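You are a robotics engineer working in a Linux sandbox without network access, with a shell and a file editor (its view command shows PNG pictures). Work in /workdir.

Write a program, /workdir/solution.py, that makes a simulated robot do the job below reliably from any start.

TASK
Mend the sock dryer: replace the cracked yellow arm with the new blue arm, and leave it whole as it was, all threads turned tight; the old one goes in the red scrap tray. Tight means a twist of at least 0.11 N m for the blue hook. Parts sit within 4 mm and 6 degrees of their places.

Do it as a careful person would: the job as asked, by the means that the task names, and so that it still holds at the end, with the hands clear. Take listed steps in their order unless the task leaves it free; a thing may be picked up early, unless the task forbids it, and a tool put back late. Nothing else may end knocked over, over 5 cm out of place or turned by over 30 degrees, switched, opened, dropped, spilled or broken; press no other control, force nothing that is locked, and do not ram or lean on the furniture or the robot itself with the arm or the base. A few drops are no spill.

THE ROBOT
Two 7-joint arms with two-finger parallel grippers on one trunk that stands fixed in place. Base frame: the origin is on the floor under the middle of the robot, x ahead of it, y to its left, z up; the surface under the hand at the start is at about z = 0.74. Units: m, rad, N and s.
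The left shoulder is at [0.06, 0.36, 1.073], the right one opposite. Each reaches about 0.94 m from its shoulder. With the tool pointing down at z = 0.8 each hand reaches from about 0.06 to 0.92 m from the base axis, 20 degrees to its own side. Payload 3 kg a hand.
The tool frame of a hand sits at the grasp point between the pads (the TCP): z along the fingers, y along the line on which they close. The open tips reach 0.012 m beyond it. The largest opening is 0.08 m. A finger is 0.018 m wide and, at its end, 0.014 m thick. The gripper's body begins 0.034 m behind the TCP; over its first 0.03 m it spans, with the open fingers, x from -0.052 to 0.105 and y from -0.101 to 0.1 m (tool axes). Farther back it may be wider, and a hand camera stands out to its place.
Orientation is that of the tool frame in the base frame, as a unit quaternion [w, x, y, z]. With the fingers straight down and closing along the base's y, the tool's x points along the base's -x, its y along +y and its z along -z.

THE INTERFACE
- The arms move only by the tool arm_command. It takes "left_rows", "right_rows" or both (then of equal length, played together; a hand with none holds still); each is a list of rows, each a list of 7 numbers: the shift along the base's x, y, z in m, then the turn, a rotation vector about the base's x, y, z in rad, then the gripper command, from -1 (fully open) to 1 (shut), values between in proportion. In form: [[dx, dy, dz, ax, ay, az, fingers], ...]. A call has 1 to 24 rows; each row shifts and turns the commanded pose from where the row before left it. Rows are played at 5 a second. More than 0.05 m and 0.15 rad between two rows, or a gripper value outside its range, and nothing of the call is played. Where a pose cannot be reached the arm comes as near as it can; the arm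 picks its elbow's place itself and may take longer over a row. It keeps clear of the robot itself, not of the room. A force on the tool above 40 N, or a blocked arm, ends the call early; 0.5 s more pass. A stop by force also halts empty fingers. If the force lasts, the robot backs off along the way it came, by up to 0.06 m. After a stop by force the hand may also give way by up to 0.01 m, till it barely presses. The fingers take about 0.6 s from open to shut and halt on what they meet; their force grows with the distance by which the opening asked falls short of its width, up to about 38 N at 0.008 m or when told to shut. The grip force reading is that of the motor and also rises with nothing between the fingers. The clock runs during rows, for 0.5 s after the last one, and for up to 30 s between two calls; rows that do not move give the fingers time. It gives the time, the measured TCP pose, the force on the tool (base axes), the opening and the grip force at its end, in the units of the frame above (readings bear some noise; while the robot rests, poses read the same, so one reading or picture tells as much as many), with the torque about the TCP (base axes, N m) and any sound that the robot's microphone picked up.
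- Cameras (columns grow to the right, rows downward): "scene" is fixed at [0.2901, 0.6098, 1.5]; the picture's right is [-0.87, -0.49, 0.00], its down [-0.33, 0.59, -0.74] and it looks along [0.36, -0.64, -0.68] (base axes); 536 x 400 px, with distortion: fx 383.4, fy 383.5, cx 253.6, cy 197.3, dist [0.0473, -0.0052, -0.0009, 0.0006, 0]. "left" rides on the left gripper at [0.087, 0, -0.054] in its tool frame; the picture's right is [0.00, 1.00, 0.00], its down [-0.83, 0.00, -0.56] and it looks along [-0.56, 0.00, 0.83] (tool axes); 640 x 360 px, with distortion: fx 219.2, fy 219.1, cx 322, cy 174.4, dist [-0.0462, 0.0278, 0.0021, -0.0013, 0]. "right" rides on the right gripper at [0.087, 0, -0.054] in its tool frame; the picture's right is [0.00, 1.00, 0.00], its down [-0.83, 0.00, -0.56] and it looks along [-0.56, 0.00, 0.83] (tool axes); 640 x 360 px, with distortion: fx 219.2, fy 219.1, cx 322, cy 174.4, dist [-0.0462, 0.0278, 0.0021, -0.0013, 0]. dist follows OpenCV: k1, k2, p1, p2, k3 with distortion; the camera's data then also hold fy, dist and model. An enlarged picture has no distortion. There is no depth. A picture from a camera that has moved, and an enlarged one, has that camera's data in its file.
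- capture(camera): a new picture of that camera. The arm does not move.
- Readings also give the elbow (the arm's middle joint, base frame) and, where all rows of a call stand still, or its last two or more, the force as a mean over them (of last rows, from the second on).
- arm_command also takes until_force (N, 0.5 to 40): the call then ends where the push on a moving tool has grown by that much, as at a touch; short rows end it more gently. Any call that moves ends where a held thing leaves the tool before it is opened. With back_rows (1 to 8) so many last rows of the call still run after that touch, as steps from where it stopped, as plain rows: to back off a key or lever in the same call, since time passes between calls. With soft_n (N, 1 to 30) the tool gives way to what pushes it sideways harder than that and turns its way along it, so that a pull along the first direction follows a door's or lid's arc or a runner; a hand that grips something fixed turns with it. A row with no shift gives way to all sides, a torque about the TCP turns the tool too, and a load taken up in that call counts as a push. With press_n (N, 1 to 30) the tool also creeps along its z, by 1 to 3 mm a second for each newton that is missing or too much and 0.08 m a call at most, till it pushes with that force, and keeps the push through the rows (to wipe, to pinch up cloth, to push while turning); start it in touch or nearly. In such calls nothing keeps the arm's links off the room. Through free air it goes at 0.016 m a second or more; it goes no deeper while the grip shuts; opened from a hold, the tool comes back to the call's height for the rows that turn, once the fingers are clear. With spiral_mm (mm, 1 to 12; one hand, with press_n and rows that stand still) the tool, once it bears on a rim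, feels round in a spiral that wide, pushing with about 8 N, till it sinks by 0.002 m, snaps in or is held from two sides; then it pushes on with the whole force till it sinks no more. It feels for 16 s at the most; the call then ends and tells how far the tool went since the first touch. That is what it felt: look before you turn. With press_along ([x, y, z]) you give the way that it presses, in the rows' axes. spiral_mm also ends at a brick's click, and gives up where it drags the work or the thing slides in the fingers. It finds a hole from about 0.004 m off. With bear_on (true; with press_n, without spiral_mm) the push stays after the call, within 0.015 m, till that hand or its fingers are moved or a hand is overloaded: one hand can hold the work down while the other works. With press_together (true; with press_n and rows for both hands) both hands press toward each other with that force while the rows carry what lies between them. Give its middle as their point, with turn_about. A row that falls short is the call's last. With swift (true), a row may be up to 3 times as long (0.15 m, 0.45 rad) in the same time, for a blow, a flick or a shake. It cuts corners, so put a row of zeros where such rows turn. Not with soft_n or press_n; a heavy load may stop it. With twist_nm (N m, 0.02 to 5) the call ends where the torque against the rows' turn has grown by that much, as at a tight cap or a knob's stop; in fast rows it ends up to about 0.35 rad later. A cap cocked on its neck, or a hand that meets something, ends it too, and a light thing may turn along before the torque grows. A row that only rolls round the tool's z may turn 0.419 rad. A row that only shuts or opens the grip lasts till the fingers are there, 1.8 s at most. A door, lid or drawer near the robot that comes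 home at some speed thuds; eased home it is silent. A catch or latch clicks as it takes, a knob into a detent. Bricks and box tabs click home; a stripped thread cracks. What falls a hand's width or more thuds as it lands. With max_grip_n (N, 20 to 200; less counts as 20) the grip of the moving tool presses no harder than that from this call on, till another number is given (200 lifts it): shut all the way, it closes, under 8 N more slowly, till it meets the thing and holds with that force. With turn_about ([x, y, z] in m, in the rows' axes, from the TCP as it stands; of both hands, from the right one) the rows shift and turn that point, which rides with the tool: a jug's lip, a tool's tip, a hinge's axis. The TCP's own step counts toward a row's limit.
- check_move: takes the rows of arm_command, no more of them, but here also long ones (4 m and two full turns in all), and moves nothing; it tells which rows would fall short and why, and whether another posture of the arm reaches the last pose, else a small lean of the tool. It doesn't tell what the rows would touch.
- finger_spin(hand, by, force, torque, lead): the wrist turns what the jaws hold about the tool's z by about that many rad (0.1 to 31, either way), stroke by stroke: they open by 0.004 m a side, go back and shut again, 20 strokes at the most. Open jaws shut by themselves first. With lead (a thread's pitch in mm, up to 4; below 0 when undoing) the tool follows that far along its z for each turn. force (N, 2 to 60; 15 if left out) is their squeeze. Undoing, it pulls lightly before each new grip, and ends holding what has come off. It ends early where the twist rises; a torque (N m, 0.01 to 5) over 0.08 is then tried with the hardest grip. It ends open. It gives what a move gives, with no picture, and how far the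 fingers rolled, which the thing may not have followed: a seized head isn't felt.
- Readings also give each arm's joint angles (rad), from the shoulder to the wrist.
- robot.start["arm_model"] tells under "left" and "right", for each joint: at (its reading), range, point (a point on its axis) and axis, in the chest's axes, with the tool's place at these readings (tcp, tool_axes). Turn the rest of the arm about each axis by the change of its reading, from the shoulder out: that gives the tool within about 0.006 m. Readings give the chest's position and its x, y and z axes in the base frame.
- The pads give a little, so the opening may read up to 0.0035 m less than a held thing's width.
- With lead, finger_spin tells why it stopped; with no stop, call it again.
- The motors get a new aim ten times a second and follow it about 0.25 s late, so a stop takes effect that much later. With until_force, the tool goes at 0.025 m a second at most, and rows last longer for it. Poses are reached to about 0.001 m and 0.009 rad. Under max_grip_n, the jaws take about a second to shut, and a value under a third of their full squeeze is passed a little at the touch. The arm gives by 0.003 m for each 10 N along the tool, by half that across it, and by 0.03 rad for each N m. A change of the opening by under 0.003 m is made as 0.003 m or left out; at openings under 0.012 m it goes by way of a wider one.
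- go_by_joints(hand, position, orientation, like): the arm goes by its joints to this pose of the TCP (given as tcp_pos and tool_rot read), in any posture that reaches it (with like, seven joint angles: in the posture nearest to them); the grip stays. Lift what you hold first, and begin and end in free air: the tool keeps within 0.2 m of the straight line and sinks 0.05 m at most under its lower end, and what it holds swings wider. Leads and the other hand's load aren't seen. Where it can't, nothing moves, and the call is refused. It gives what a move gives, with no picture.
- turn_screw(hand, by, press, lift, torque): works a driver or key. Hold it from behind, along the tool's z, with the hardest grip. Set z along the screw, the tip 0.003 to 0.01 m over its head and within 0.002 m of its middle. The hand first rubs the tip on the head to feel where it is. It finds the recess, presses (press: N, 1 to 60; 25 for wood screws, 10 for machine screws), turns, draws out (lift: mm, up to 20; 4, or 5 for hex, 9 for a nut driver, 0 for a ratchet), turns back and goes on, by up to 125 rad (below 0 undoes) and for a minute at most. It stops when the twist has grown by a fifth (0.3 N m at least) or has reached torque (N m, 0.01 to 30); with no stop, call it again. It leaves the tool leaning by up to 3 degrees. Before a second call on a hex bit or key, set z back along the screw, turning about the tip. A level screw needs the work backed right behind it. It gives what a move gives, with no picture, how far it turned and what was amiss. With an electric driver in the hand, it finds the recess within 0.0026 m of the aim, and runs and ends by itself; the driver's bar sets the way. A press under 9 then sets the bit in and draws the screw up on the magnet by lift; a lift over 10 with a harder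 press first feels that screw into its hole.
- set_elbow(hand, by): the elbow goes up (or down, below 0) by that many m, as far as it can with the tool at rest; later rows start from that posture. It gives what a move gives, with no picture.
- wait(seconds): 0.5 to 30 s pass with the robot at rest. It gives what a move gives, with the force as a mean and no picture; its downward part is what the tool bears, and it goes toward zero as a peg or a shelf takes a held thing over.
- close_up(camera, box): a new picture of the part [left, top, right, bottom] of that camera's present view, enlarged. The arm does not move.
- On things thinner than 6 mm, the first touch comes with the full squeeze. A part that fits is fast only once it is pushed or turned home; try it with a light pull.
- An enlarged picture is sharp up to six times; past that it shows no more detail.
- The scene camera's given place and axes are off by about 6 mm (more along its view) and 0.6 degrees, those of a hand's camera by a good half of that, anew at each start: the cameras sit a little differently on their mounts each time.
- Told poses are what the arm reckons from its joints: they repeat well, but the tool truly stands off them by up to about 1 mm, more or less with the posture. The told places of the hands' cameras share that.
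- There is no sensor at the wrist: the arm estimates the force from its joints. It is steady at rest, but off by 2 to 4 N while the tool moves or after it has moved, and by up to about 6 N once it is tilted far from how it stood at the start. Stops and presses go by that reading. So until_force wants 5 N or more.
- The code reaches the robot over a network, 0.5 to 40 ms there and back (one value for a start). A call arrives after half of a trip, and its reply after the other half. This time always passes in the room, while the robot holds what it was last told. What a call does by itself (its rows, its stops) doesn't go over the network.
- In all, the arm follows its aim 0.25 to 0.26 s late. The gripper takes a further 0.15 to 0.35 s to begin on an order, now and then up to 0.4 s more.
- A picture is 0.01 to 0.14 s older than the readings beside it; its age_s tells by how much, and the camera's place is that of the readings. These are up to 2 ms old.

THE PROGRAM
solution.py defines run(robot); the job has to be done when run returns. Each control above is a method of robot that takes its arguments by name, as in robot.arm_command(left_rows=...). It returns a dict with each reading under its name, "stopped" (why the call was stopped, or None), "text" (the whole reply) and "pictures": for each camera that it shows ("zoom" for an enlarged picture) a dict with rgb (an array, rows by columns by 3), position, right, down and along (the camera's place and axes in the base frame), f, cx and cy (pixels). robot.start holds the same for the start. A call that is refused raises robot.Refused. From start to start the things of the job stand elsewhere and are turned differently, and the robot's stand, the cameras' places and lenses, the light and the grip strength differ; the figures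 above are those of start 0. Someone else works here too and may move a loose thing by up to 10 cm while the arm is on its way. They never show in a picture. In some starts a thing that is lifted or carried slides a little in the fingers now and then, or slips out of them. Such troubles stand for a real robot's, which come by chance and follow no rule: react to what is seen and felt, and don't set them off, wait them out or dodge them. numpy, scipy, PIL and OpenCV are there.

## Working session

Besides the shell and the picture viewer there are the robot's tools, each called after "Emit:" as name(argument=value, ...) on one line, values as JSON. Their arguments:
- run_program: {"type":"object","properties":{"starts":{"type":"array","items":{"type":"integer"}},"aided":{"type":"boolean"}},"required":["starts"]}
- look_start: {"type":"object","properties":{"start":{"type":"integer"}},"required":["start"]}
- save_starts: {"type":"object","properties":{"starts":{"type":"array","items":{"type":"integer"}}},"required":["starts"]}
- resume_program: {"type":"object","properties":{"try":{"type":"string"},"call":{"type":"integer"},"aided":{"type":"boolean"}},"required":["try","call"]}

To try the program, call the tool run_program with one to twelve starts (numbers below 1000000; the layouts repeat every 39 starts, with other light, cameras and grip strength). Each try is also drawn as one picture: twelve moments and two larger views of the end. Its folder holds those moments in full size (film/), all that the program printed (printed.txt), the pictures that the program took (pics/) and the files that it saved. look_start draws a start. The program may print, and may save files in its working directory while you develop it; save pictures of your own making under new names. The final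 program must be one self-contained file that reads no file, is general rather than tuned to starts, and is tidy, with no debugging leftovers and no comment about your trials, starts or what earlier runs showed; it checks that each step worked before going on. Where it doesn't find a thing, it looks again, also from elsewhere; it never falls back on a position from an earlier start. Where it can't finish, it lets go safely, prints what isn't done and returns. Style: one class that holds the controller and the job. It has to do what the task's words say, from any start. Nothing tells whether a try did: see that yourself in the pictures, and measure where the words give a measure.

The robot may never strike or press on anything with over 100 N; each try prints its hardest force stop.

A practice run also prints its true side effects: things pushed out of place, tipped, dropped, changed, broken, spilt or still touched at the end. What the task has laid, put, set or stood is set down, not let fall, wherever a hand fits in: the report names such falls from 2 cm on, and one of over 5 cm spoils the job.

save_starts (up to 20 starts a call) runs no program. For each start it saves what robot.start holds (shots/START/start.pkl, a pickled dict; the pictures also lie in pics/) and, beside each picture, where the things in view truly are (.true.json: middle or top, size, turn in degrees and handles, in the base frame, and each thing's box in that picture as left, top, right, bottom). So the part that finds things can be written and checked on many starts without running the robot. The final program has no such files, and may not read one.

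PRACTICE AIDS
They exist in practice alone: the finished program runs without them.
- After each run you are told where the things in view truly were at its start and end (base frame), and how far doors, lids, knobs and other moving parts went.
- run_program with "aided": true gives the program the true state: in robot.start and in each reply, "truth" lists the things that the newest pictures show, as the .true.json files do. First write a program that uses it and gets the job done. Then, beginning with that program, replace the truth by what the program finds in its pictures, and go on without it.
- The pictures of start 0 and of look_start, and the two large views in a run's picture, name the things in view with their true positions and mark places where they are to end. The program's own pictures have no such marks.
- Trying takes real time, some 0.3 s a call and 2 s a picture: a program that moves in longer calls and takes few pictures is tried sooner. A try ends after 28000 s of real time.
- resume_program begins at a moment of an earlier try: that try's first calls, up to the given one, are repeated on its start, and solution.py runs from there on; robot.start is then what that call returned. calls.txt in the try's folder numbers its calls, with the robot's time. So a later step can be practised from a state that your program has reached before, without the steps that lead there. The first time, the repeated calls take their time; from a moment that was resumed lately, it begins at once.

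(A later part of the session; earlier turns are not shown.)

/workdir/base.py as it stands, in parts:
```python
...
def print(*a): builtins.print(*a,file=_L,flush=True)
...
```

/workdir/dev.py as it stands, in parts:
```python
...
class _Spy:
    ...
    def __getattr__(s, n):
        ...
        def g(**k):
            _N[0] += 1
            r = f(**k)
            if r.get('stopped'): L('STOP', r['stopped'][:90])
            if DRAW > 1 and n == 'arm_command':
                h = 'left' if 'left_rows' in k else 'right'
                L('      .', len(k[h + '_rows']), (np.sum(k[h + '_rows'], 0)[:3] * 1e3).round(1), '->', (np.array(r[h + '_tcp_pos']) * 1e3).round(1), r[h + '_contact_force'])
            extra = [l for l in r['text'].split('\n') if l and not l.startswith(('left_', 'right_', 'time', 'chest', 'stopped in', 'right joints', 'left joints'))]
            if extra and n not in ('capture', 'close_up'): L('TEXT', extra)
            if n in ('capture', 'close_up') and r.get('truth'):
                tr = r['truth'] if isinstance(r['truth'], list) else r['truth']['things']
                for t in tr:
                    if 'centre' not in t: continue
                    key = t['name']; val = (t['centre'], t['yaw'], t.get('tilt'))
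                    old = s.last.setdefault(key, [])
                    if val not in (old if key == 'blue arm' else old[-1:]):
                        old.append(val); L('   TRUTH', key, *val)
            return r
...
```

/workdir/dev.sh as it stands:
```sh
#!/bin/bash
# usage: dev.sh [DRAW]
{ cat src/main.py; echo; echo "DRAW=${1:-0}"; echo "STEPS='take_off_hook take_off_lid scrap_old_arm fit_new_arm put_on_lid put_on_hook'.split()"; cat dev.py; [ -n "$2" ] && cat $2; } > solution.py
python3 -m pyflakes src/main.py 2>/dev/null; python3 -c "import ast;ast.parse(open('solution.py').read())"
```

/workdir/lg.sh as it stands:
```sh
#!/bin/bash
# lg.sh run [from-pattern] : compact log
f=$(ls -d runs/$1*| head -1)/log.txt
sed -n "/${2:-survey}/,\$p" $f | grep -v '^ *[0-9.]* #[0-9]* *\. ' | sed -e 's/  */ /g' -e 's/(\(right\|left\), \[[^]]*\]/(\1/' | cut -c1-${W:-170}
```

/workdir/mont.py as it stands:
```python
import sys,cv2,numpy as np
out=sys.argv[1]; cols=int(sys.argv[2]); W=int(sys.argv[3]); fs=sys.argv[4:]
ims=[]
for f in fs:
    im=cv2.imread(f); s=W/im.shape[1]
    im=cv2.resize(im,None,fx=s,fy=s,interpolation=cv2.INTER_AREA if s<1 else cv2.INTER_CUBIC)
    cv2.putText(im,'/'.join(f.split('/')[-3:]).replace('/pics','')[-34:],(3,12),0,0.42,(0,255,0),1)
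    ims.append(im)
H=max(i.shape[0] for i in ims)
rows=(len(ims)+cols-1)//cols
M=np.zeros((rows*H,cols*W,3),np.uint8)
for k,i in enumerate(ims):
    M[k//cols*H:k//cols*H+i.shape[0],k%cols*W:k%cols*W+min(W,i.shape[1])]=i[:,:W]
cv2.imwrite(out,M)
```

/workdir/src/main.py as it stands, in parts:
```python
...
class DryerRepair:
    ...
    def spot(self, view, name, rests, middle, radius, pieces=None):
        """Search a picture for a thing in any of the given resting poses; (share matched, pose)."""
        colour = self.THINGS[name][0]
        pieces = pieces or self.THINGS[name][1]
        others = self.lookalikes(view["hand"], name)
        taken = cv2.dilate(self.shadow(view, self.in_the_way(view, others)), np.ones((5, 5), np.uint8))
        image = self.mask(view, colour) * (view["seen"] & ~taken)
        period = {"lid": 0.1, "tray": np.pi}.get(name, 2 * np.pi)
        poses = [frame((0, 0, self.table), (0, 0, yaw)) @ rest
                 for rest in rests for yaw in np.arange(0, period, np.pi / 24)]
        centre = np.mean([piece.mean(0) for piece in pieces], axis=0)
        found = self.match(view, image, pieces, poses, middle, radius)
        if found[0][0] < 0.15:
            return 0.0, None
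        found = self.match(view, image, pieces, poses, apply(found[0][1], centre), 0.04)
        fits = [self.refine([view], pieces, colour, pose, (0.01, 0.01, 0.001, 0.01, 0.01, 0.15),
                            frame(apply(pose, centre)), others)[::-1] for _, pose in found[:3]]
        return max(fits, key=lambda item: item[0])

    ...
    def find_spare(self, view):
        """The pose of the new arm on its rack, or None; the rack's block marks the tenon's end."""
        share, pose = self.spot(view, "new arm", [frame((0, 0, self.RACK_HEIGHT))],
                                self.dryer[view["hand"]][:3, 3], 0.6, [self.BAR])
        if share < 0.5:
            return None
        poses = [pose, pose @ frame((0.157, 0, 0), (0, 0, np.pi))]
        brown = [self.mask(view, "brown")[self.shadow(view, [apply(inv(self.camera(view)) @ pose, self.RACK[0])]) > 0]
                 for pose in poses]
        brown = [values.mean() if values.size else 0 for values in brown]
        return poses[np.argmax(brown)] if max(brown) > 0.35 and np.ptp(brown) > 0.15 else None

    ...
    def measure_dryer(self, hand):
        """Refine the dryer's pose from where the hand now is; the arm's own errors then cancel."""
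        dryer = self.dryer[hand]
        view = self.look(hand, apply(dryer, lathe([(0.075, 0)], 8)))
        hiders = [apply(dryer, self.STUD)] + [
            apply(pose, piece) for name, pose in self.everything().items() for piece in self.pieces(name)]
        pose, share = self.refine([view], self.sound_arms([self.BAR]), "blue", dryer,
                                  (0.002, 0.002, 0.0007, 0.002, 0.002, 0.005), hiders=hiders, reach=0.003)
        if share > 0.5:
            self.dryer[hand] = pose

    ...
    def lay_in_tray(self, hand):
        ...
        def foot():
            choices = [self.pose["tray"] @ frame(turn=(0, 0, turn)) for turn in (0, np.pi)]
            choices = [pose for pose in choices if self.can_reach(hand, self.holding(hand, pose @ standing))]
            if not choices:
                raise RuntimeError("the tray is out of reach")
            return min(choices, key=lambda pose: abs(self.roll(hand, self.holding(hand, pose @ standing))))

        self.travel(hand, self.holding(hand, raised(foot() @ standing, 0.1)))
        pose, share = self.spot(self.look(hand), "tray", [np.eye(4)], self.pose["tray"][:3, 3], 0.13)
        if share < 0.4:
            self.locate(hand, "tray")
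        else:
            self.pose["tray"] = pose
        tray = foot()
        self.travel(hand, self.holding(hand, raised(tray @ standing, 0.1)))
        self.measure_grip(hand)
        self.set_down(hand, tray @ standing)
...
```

Emit:
run_program(starts=[0], aided=true)

```text
start 0: the program ran to its end; ended at 224 s after 146 calls; force stops 0; side effects: dryer arm old is still touched; picture: runs/018_start0/film.png
truly, at the start (base frame, m): blue arm middle [0.68, -0.145, 0.785], turned -90.0 degrees; blue arm middle [0.762, -0.097, 0.785], turned -30.0 degrees; blue arm middle [0.762, -0.003, 0.785], turned 30.0 degrees; blue arm middle [0.68, 0.044, 0.785], turned 90.0 degrees; blue arm middle [0.673, -0.38, 0.797], turned 0.0 degrees; blue arm middle [0.598, -0.097, 0.785], turned -150.0 degrees; hub lid middle [0.68, -0.05, 0.83], turned -90.0 degrees; blue hook middle [0.68, -0.05, 0.882], turned -90.0 degrees; cracked yellow arm middle [0.598, -0.003, 0.785], turned 150.0 degrees; scrap tray top [0.68, 0.29, 0.744], turned -90.0 degrees; red scrap tray middle [0.68, 0.29, 0.755], turned -90.0 degrees
truly, at the end (base frame, m): blue arm middle [0.68, -0.145, 0.784], turned -90.0 degrees; blue arm middle [0.762, -0.097, 0.784], turned -30.0 degrees; blue arm middle [0.762, -0.003, 0.784], turned 30.0 degrees; blue arm middle [0.68, 0.044, 0.784], turned 90.0 degrees; blue arm middle [0.673, -0.38, 0.797], turned 0.0 degrees; blue arm middle [0.598, -0.097, 0.784], turned -150.0 degrees; hub lid middle [0.495, 0.125, 0.749], turned 165.0 degrees; blue hook middle [0.515, -0.261, 0.783], turned -124.0 degrees; cracked yellow arm middle [0.673, 0.239, 0.875], turned -180.0 degrees; scrap tray top [0.68, 0.29, 0.744], turned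 -90.0 degrees; red scrap tray middle [0.68, 0.29, 0.755], turned -90.0 degrees
CRASH ValueError('The truth value of an array with more than one element is ambiguous. Use a.any() or a.all()')
```

```bash
cd /workdir && ./lg.sh 018 | grep mount;  ./lg.sh 018 'put_aside' | grep -v -e 'release' -e 'TRUTH blue arm' -e is_fast | head -90; cd runs;  python3 ../mont.py ../m.png 3 640 $(ls 018_start0/fit*.jpg | tail -9)
```

```text
 14.9 #13 mount left [1.1 -1.5 -2.2 | 0.0 -0.0 0.1] dryer [679.8 -50.3 819.8 | 150.0 -0.0 -0.0]
 31.0 #26 mount right [0.6 1.5 -2.0 | 0.4 0.2 -0.1] dryer [680.0 -50.2 821.0 | 150.0 0.0 0.0]
 149.1 #100 > put_aside(right)
 153.2 #102 TRUTH blue hook [0.516, -0.26, 0.913] -124.0 0
 153.2 #103 TRUTH blue hook [0.516, -0.26, 0.913] -123.0 0
 153.2 #103 < examine() = ([515.3 -260.1 870.7 | 56.4 0.2 0.2], 0.9352) 
 153.2 #103 grip change(tool frame) [0.0 0.2 -0.5 | 0.0 0.2 0.0] now [515.3 -260.1 870.7 | 56.4 0.2 0.2]
 155.4 #105 STOP stopped in row 7 (right hand): the force on the tool changed by as much as was asked; the 
 157.3 #106 STOP stopped in row 3 (right hand): the force on the tool changed by as much as was asked; the 
 158.4 #106 < feel(right, 5) = 0.0081 tcp [514.7 -260.1 819.2 | 56.1 -0.4 -0.3] F[0.2, -1.9, -0.5] M[0.23, 0.06, -0.06] op 0.0073
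 161.9 #108 > take_off_lid()
 161.9 #108 > free_spot(right)
 165.8 #110 TRUTH blue hook [0.515, -0.261, 0.783] -124.0 0
 165.8 #110 < free_spot = [0.495 0.1248 0.74 ] 
 165.8 #110 > pick_up(right, lid)
 175.0 #118 < settle(right) = None tcp [679.8 -49.3 872.4 | 75.0 -0.0 0.4] F[1.4, 0.5, 0.3] M[0.0, 0.04, -0.06] op 0.0543
 177.5 #119 < feel(right) = 0.0007 tcp [679.6 -50.8 841.3 | 75.0 0.0 0.0] F[0.0, -1.4, 0.4] M[0.15, 0.09, 0.06] op 0.0543
 182.7 #121 < feel(right, 15) = 0.0003 tcp [679.4 -50.8 881.3 | 75.0 0.0 0.0] F[2.6, 0.1, -0.4] M[0.04, 0.25, -0.05] op 0.0311
 182.7 #121 > put_aside(right)
 187.0 #123 TRUTH hub lid [0.494, 0.125, 0.939] 165.0 0
 187.0 #123 TRUTH cracked yellow arm [0.598, -0.003, 0.784] 150.0 1
 187.0 #124 < examine() = ([494.2 124.5 930.7 | 45.1 -0.0 -0.0], 0.8808) 
 187.0 #124 grip change(tool frame) [-0.6 -0.4 -1.2 | -0.0 0.1 0.0] now [494.2 124.5 930.7 | 45.1 -0.0 -0.0]
 189.8 #126 STOP stopped in row 7 (right hand): the force on the tool changed by as much as was asked; the 
 191.8 #127 STOP stopped in row 3 (right hand): the force on the tool changed by as much as was asked; the 
 193.0 #127 < feel(right, 5) = 0.0089 tcp [494.6 126.2 760.3 | -30.3 -0.1 0.0] F[0.0, -1.0, -0.3] M[0.19, 0.01, 0.1] op 0.0311
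 196.1 #129 > scrap_old_arm()
 201.4 #130 > locate(left, tray)
 203.9 #132 TRUTH hub lid [0.495, 0.125, 0.749] 165.0 0
 203.9 #132 < spot() = (0.9238, [678.4 290.1 738.7 | 0.0 -0.5 1.0]) 
 203.9 #132 > pick_up(left, old arm)
 208.6 #135 < examine() = ([664.5 -41.6 820.3 | 149.7 1.4 0.1], 0.8218) 
 213.0 #141 < settle(left) = None tcp [566.1 16.2 843.8 | -30.4 -1.7 -0.0] F[1.6, -0.1, -0.9] M[0.12, 0.02, -0.21] op 0.0319
 215.5 #142 < feel(left) = 0.0008 tcp [566.6 15.2 813.2 | -30.4 -1.1 -0.1] F[1.8, -1.9, -0.6] M[0.22, 0.16, 0.0] op 0.0319
 220.3 #144 < feel(left, 15) = 0.0003 tcp [566.4 15.7 858.3 | -30.4 -1.2 -0.1] F[1.4, 0.8, -2.7] M[-0.11, 0.17, -0.17] op 0.009
 220.3 #144 > lay_in_tray(left)
 224.1 #146 TRUTH cracked yellow arm [0.673, 0.239, 0.875] -180.0 23
 224.1 #146 < spot() = (0.8889, [679.3 291.3 737.5 | -0.3 -0.2 -0.7]) 
 224.1 #146 ! lay_in_tray ValueError('The truth value of an array with more than one element is ambiguous. Use a.any() or a.all()')
 224.1 #146 ! scrap_old_arm ValueError('The truth value of an array with more than one element is ambiguous. Use a.any() or a.all()')
 224.1 #146 Traceback (most recent call last):
 File "solution.py", line 1177, in run
 try: j.run()
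 ~~~~~^^
 File "solution.py", line 1075, in run
 step()
 ~~~~^^
 File "solution.py", line 1116, in g
 try: r = f(self, *a, **k)
 ~^^^^^^^^^^^^^^^
 File "solution.py", line 1005, in scrap_old_arm
 self.lay_in_tray(hand)
 ~~~~~~~~~~~~~~~~^^^^^^
 File "solution.py", line 1116, in g
 try: r = f(self, *a, **k)
 ~^^^^^^^^^^^^^^^
 File "solution.py", line 1020, in lay_in_tray
 if share < 0.4:
 ^^^^^^^^^^^
ValueError: The truth value of an array with more than one element is ambiguous. Use a.any() or a.all()

 224.1 #146 cpu 1.93058286
```

View /workdir/m.png

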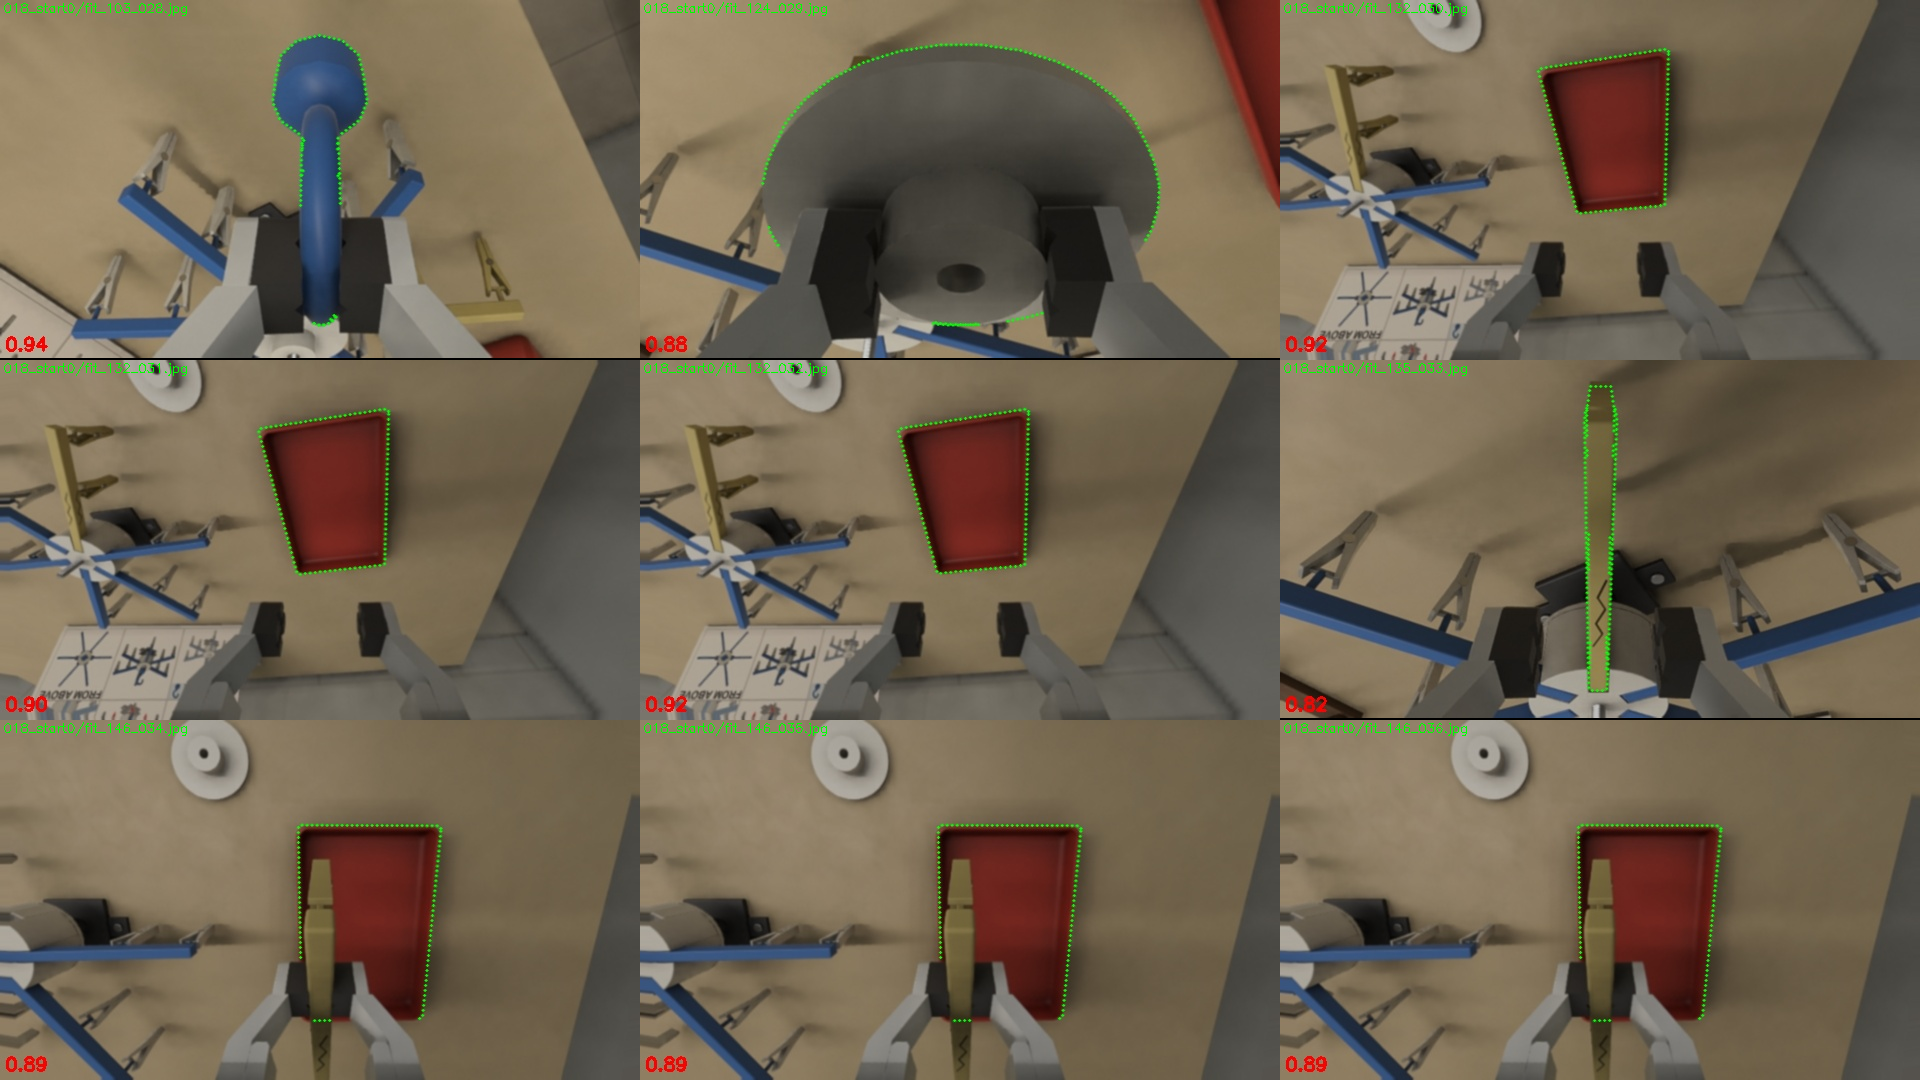

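```bash
cd /workdir && python3 - <<'EOF'
s=open('src/main.py').read()
s=s.replace('share, pose = self.spot(','pose, share = self.spot(')
s=s.replace('resting poses; (share matched, pose).','resting poses; (pose, share matched).')
s=s.replace('            return 0.0, None\n','            return None, 0.0\n')
s=s.replace('''others)[::-1] for _, pose in found[:3]]
        return max(fits, key=lambda item: item[0])''','''others) for _, pose in found[:3]]
        return max(fits, key=lambda item: item[1])''')
open('src/main.py','w').write(s)
EOF
./dev.sh 2
```

```text
(no output)
```

Emit:
run_program(starts=[0], aided=true)

```text
start 0: the program ran to its end; ended at 286 s after 177 calls; force stops 0; side effects: none; picture: runs/019_start0/film.png
truly, at the start (base frame, m): blue arm middle [0.68, -0.145, 0.785], turned -90.0 degrees; blue arm middle [0.762, -0.097, 0.785], turned -30.0 degrees; blue arm middle [0.762, -0.003, 0.785], turned 30.0 degrees; blue arm middle [0.68, 0.044, 0.785], turned 90.0 degrees; blue arm middle [0.673, -0.38, 0.797], turned 0.0 degrees; blue arm middle [0.598, -0.097, 0.785], turned -150.0 degrees; hub lid middle [0.68, -0.05, 0.83], turned -90.0 degrees; blue hook middle [0.68, -0.05, 0.882], turned -90.0 degrees; cracked yellow arm middle [0.598, -0.003, 0.785], turned 150.0 degrees; scrap tray top [0.68, 0.29, 0.744], turned -90.0 degrees; red scrap tray middle [0.68, 0.29, 0.755], turned -90.0 degrees
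truly, at the end (base frame, m): blue arm middle [0.68, -0.145, 0.784], turned -90.0 degrees; blue arm middle [0.762, -0.097, 0.784], turned -30.0 degrees; blue arm middle [0.762, -0.003, 0.784], turned 30.0 degrees; blue arm middle [0.68, 0.044, 0.784], turned 90.0 degrees; blue arm middle [0.598, -0.003, 0.785], turned 150.0 degrees; blue arm middle [0.598, -0.097, 0.784], turned -150.0 degrees; hub lid middle [0.495, 0.126, 0.749], turned 165.0 degrees; blue hook middle [0.514, -0.261, 0.783], turned -124.0 degrees; cracked yellow arm middle [0.69, 0.297, 0.749], turned 161.0 degrees; scrap tray top [0.68, 0.29, 0.744], turned -90.0 degrees; red scrap tray middle [0.68, 0.29, 0.755], turned -90.0 degrees
CRASH RuntimeError('the right hand cannot reach [0.496 0.126 0.816]')
```

```bash
cd /workdir && ./lg.sh 019 'lay_in_tray' | grep -v -e 'TRUTH blue arm.*784' -e is_fast | head -50; sed -n '/put_on_lid/,$p' runs/019_start0/log.txt | grep ' \. ' | head; python3 mont.py m.png 3 640 $(ls runs/019_start0/fit*.jpg | tail -9 | head -7) runs/019_start0/film/1[01]*
```

```text
 211.7 #132 > lay_in_tray(left)
 215.4 #134 TRUTH cracked yellow arm [0.674, 0.24, 0.875] -180.0 24
 215.4 #134 < spot() = ([678.8 291.1 737.8 | -0.2 -0.1 -0.8], 0.9082) 
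 216.7 #136 TRUTH cracked yellow arm [0.674, 0.241, 0.876] 179.0 23
 216.7 #136 < examine() = ([757.2 240.1 875.6 | 179.5 -24.0 1.1], 0.9048) 
 216.7 #136 grip change(tool frame) [1.3 -0.1 -0.9 | 0.1 1.0 0.0] now [757.2 240.1 875.6 | 179.5 -24.0 1.1]
 218.7 #138 STOP stopped in row 7 (left hand): the force on the tool changed by as much as was asked; the c
 220.6 #139 STOP stopped in row 3 (left hand): the force on the tool changed by as much as was asked; the c
 221.8 #139 < feel(left, 5) = 0.0094 tcp [653.9 242.7 817.7 | -0.8 22.3 -1.0] F[1.7, 1.0, -2.6] M[0.03, 0.2, -0.03] op 0.0092
 223.3 #140 < release(left, 0.0280) = None tcp [654.0 242.7 817.7 | -0.8 22.3 -1.0] F[1.8, 1.0, -2.4] M[0.04, 0.21, -0.03] op 0.0283
 223.3 #141 STOP stopped in row 20 (left hand): the force on the tool changed by as much as was asked; the 
 230.4 #142 > fit_new_arm()
 234.8 #143 > pick_up(right, new arm, [665.9 -42.2 821.8 | 150.0 0.0 0.0])
 243.1 #147 TRUTH cracked yellow arm [0.69, 0.297, 0.749] 161.0 90
 243.1 #147 < examine() = ([594.0 -380.0 832.1 | 0.0 0.0 -0.0], 0.9216) 
 247.6 #153 < settle(right) = None tcp [671.2 -380.0 858.4 | -179.9 0.2 0.1] F[1.0, 0.9, -0.6] M[-0.09, 0.03, -0.09] op 0.0319
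 250.1 #154 < feel(right) = 0.0005 tcp [670.9 -379.9 827.5 | -179.9 0.2 0.1] F[0.2, 0.2, 1.1] M[0.08, 0.06, 0.13] op 0.0319
 254.9 #156 < feel(right, 15) = 0.0007 tcp [670.7 -380.0 873.2 | -179.9 0.2 0.1] F[1.2, 1.2, -1.8] M[-0.04, 0.21, -0.17] op 0.0092
 254.9 #156 > let_in(right, 0.0380, 0.0020)
 263.0 #159 TRUTH blue arm [0.597, -0.004, 0.884] 150.0 0
 263.0 #159 < examine() = ([666.4 -43.8 916.8 | 150.2 -0.3 -0.2], 0.9109) 
 263.0 #159 grip change(tool frame) [-0.9 -0.4 2.2 | -0.0 0.5 -0.0] now [666.4 -43.8 916.8 | 150.2 -0.3 -0.2]
 263.9 #161 TRUTH blue arm [0.597, -0.002, 0.852] 150.0 1
 263.9 #161 dryer [681.7 -51.3 819.3 | 150.0 0.0 0.0] change [-2.2 0.1 -2.5 | -0.0 0.0 0.0]
 270.0 #167 < settle(right, [-0.0777 -0.0004 -0.0021]) = None tcp [601.0 -3.9 858.6 | -29.9 -0.3 -0.3] F[0.5, -0.3, -0.2] M[0.1, 0.05, -0.04] op 0.0092
 273.1 #168 < feel(right, 6) = 0.0017 tcp [599.9 -4.0 816.2 | -30.0 0.1 -0.0] F[-2.5, 1.8, 1.5] M[0.07, 0.17, 0.06] op 0.0092
 274.6 #169 < release(right, 0.0320) = None tcp [601.3 -4.3 816.1 | -30.0 0.1 -0.0] F[-0.5, 0.5, 0.4] M[-0.03, 0.02, 0.05] op 0.0322
 276.1 #170 > put_on_lid()
 276.1 #170 > locate(right, lid)
 280.7 #172 TRUTH blue arm [0.598, -0.003, 0.785] 150.0 1
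 280.7 #172 < spot() = ([495.5 125.8 740.1 | 5.7 0.2 0.2], 1.0000) 
 280.7 #172 > pick_up(right, lid, [681.7 -51.3 819.3 | 150.0 0.0 0.0])
 282.1 #174 TEXT ['right hand out of reach, approached as far as the arm can: row 6 (row 6: joint 1 at its end (1 is at the shoulder); short by 0.004 m and 0.07 rad)']
 283.8 #175 TEXT ['right hand out of reach, approached as far as the arm can: row 1 (row 1: joint 1 at its end (1 is at the shoulder); short by 0.006 m and 0.017 rad)']
 284.5 #176 TEXT ['right hand out of reach, approached as far as the arm can: row 1 (row 1: joint 1 at its end (1 is at the shoulder); short by 0.005 m and 0.017 rad)']
 285.2 #177 TEXT ['right hand out of reach, approached as far as the arm can: row 1 (row 1: joint 1 at its end (1 is at the shoulder); short by 0.007 m and 0.035 rad)']
 286.0 #177 ! pick_up RuntimeError('the right hand cannot reach [0.496 0.126 0.816]')
 286.0 #177 ! put_on_lid RuntimeError('the right hand cannot reach [0.496 0.126 0.816]')
 286.0 #177 Traceback (most recent call last):
 File "solution.py", line 1177, in run
 try: j.run()
 ~~~~~^^
 File "solution.py", line 1075, in run
 step()
 ~~~~^^
 File "solution.py", line 1116, in g
 try: r = f(self, *a, **k)
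 ~^^^^^^^^^^^^^^^
 File "solution.py", line 1055, in put_on_lid
 self.pick_up(hand, "lid", self.dryer[hand])
 276.1 #171            . 19 [-139.2   93.2  124.6] -> [461.8  89.  989.8] [1.3, 0.6, -1.6]
 280.7 #173            . 3 [0. 0. 0.] -> [461.9  89.3 990.2] [1.2, -0.6, -0.1]
 282.1 #174            . 19 [  33.7   36.4 -174.6] -> [476.1 102.8 975.2] [2.2, -1.3, -2.8]
 283.8 #175            . 9 [  19.5   22.9 -159.6] -> [477.6 102.3 970.2] [1.6, 0.2, -2.1]
 284.5 #176            . 9 [  18.    23.4 -154.6] -> [479.2 102.5 966. ] [1.1, 1.2, -1.3]
 285.2 #177            . 8 [  16.4   23.2 -150.4] -> [479.9 103.  961.8] [1.6, 1.5, 0.9]
```

View /workdir/m.png

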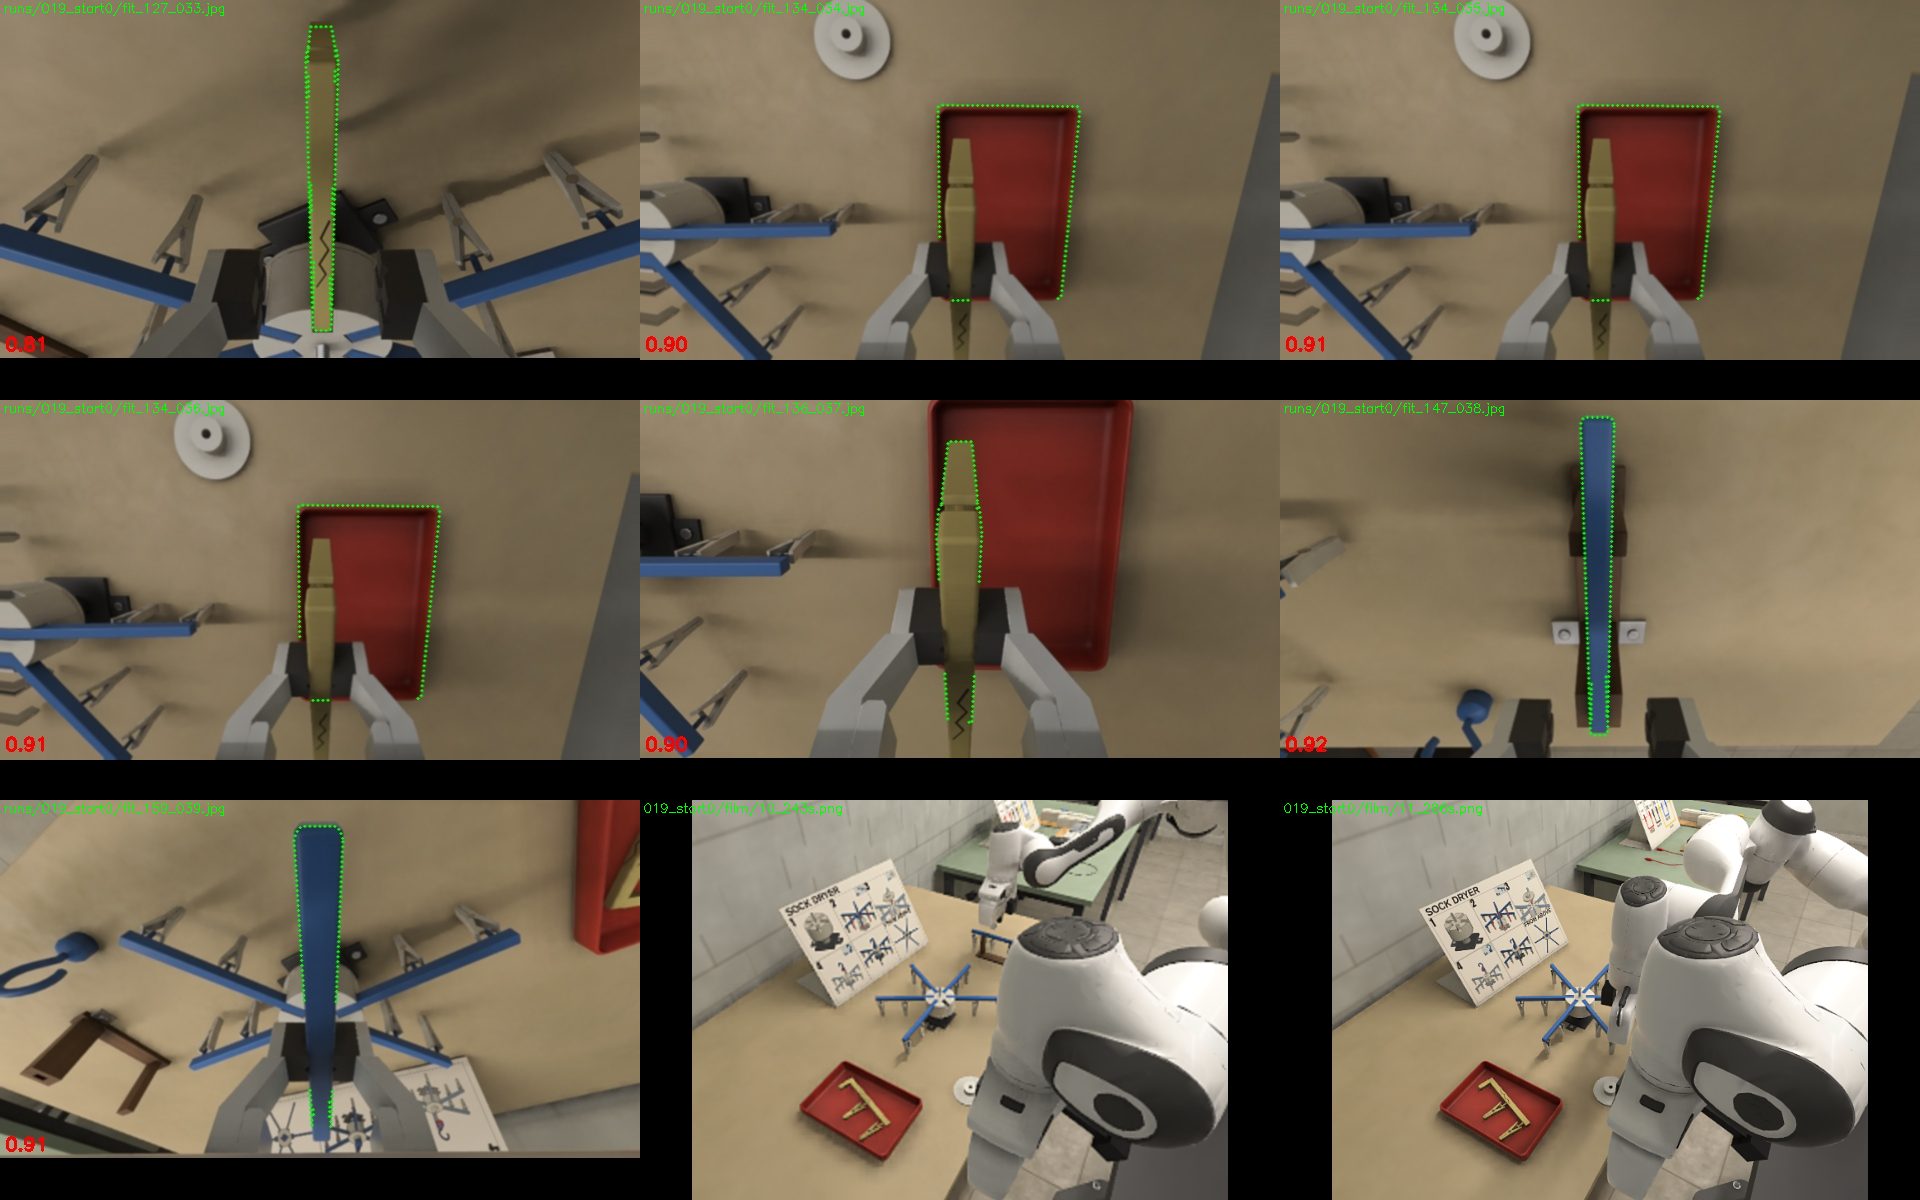

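```bash
cd /workdir && python3 - <<'EOF'
d=open('dev.py').read()
d=d.replace("""r[h + '_contact_force'])
""","""r[h + '_contact_force'], h[0], np.round(r[h + '_joint angles'], 2).tolist())
""")
open('dev.py','w').write(d)
EOF
head -5 runs/019_start0/calls.txt | cut -c1-200; sed -n '168,182p' runs/019_start0/calls.txt | cut -c1-150; python3 - <<'EOF'
import pickle
d=pickle.load(open('/workdir/shots/0/start.pkl','rb'))
print(d['arm_model']['right'])
EOF
grep -n 'TEXT' runs/019_start0/log.txt | cut -c1-200
```

```text
1 2.8 s arm_command
2 6.1 s arm_command
3 7.2 s arm_command
4 7.2 s capture
5 7.2 s close_up
168 273.1 s arm_command
169 274.6 s arm_command
170 276.1 s arm_command
171 280.7 s arm_command
172 280.7 s capture
173 282.1 s arm_command
174 283.8 s arm_command
175 284.5 s arm_command
176 285.2 s arm_command
177 286.0 s arm_command
{'at': [0.17191, -0.1117, 0.09861, 2.12215, 0.01134, 1.1301, 0.26634], 'range': [[-2.86234, 2.86234], [-1.72788, 1.72788], [-2.86234, 2.86234], [0.10472, 3.03687], [-2.86234, 2.86234], [-0.57596, 3.12414], [-3.64774, 2.07694]], 'point': [[0.06, -0.36, 0.0], [0.06, -0.36, 0.0], [0.0253, -0.366, 0.314], [0.1043, -0.3441, 0.3232], [0.4732, -0.243, 0.2342], [0.4732, -0.243, 0.2342], [0.5582, -0.22, 0.1272]], 'axis': [[0.0, 0.0, 1.0], [-0.171, 0.9853, 0.0], [-0.1098, -0.0191, 0.9938], [-0.2666, 0.9637, -0.011], [0.8732, 0.2367, -0.4261], [-0.262, 0.9651, -0.0008], [0.0007, -0.0006, -1.0]], 'slides': [False, False, False, False, False, False, False], 'tcp': [0.5583, -0.2201, 0.0272], 'tool_axes': [[-1.0, 0.0013, -0.0007], [0.0013, 1.0, -0.0006], [0.0007, -0.0006, -1.0]]}
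281: 282.1 #174      TEXT ['right hand out of reach, approached as far as the arm can: row 6 (row 6: joint 1 at its end (1 is at the shoulder); short by 0.004 m and 0.07 rad)']
283: 283.8 #175      TEXT ['right hand out of reach, approached as far as the arm can: row 1 (row 1: joint 1 at its end (1 is at the shoulder); short by 0.006 m and 0.017 rad)']
285: 284.5 #176      TEXT ['right hand out of reach, approached as far as the arm can: row 1 (row 1: joint 1 at its end (1 is at the shoulder); short by 0.005 m and 0.017 rad)']
287: 285.2 #177      TEXT ['right hand out of reach, approached as far as the arm can: row 1 (row 1: joint 1 at its end (1 is at the shoulder); short by 0.007 m and 0.035 rad)']
```

```bash
cd /workdir && python3 - <<'EOF'
s=open('src/main.py').read()
s=s.replace('(0.002, 0.002, 0.0007, 0.002, 0.002, 0.005), hiders','(0.002, 0.002, 1e-5, 1e-5, 1e-5, 0.005), hiders')
open('src/main.py','w').write(s)
EOF
./dev.sh 2
```

```text
(no output)
```

Emit:
run_program(starts=[0], aided=true)

```text
start 0: the program ran to its end; ended at 294 s after 187 calls; force stops 0; side effects: none; picture: runs/020_start0/film.png
truly, at the start (base frame, m): blue arm middle [0.68, -0.145, 0.785], turned -90.0 degrees; blue arm middle [0.762, -0.097, 0.785], turned -30.0 degrees; blue arm middle [0.762, -0.003, 0.785], turned 30.0 degrees; blue arm middle [0.68, 0.044, 0.785], turned 90.0 degrees; blue arm middle [0.673, -0.38, 0.797], turned 0.0 degrees; blue arm middle [0.598, -0.097, 0.785], turned -150.0 degrees; hub lid middle [0.68, -0.05, 0.83], turned -90.0 degrees; blue hook middle [0.68, -0.05, 0.882], turned -90.0 degrees; cracked yellow arm middle [0.598, -0.003, 0.785], turned 150.0 degrees; scrap tray top [0.68, 0.29, 0.744], turned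 -90.0 degrees; red scrap tray middle [0.68, 0.29, 0.755], turned -90.0 degrees
truly, at the end (base frame, m): blue arm middle [0.68, -0.145, 0.784], turned -90.0 degrees; blue arm middle [0.762, -0.097, 0.784], turned -30.0 degrees; blue arm middle [0.762, -0.003, 0.784], turned 30.0 degrees; blue arm middle [0.68, 0.044, 0.784], turned 90.0 degrees; blue arm middle [0.598, -0.003, 0.785], turned 150.0 degrees; blue arm middle [0.598, -0.097, 0.784], turned -150.0 degrees; hub lid middle [0.495, 0.124, 0.749], turned 165.0 degrees; blue hook middle [0.514, -0.261, 0.783], turned -124.0 degrees; cracked yellow arm middle [0.675, 0.255, 0.749], turned 174.0 degrees; scrap tray top [0.68, 0.29, 0.744], turned -90.0 degrees; red scrap tray middle [0.68, 0.29, 0.755], turned -90.0 degrees
CRASH RuntimeError('the right hand cannot reach [0.496 0.124 0.816]')
```

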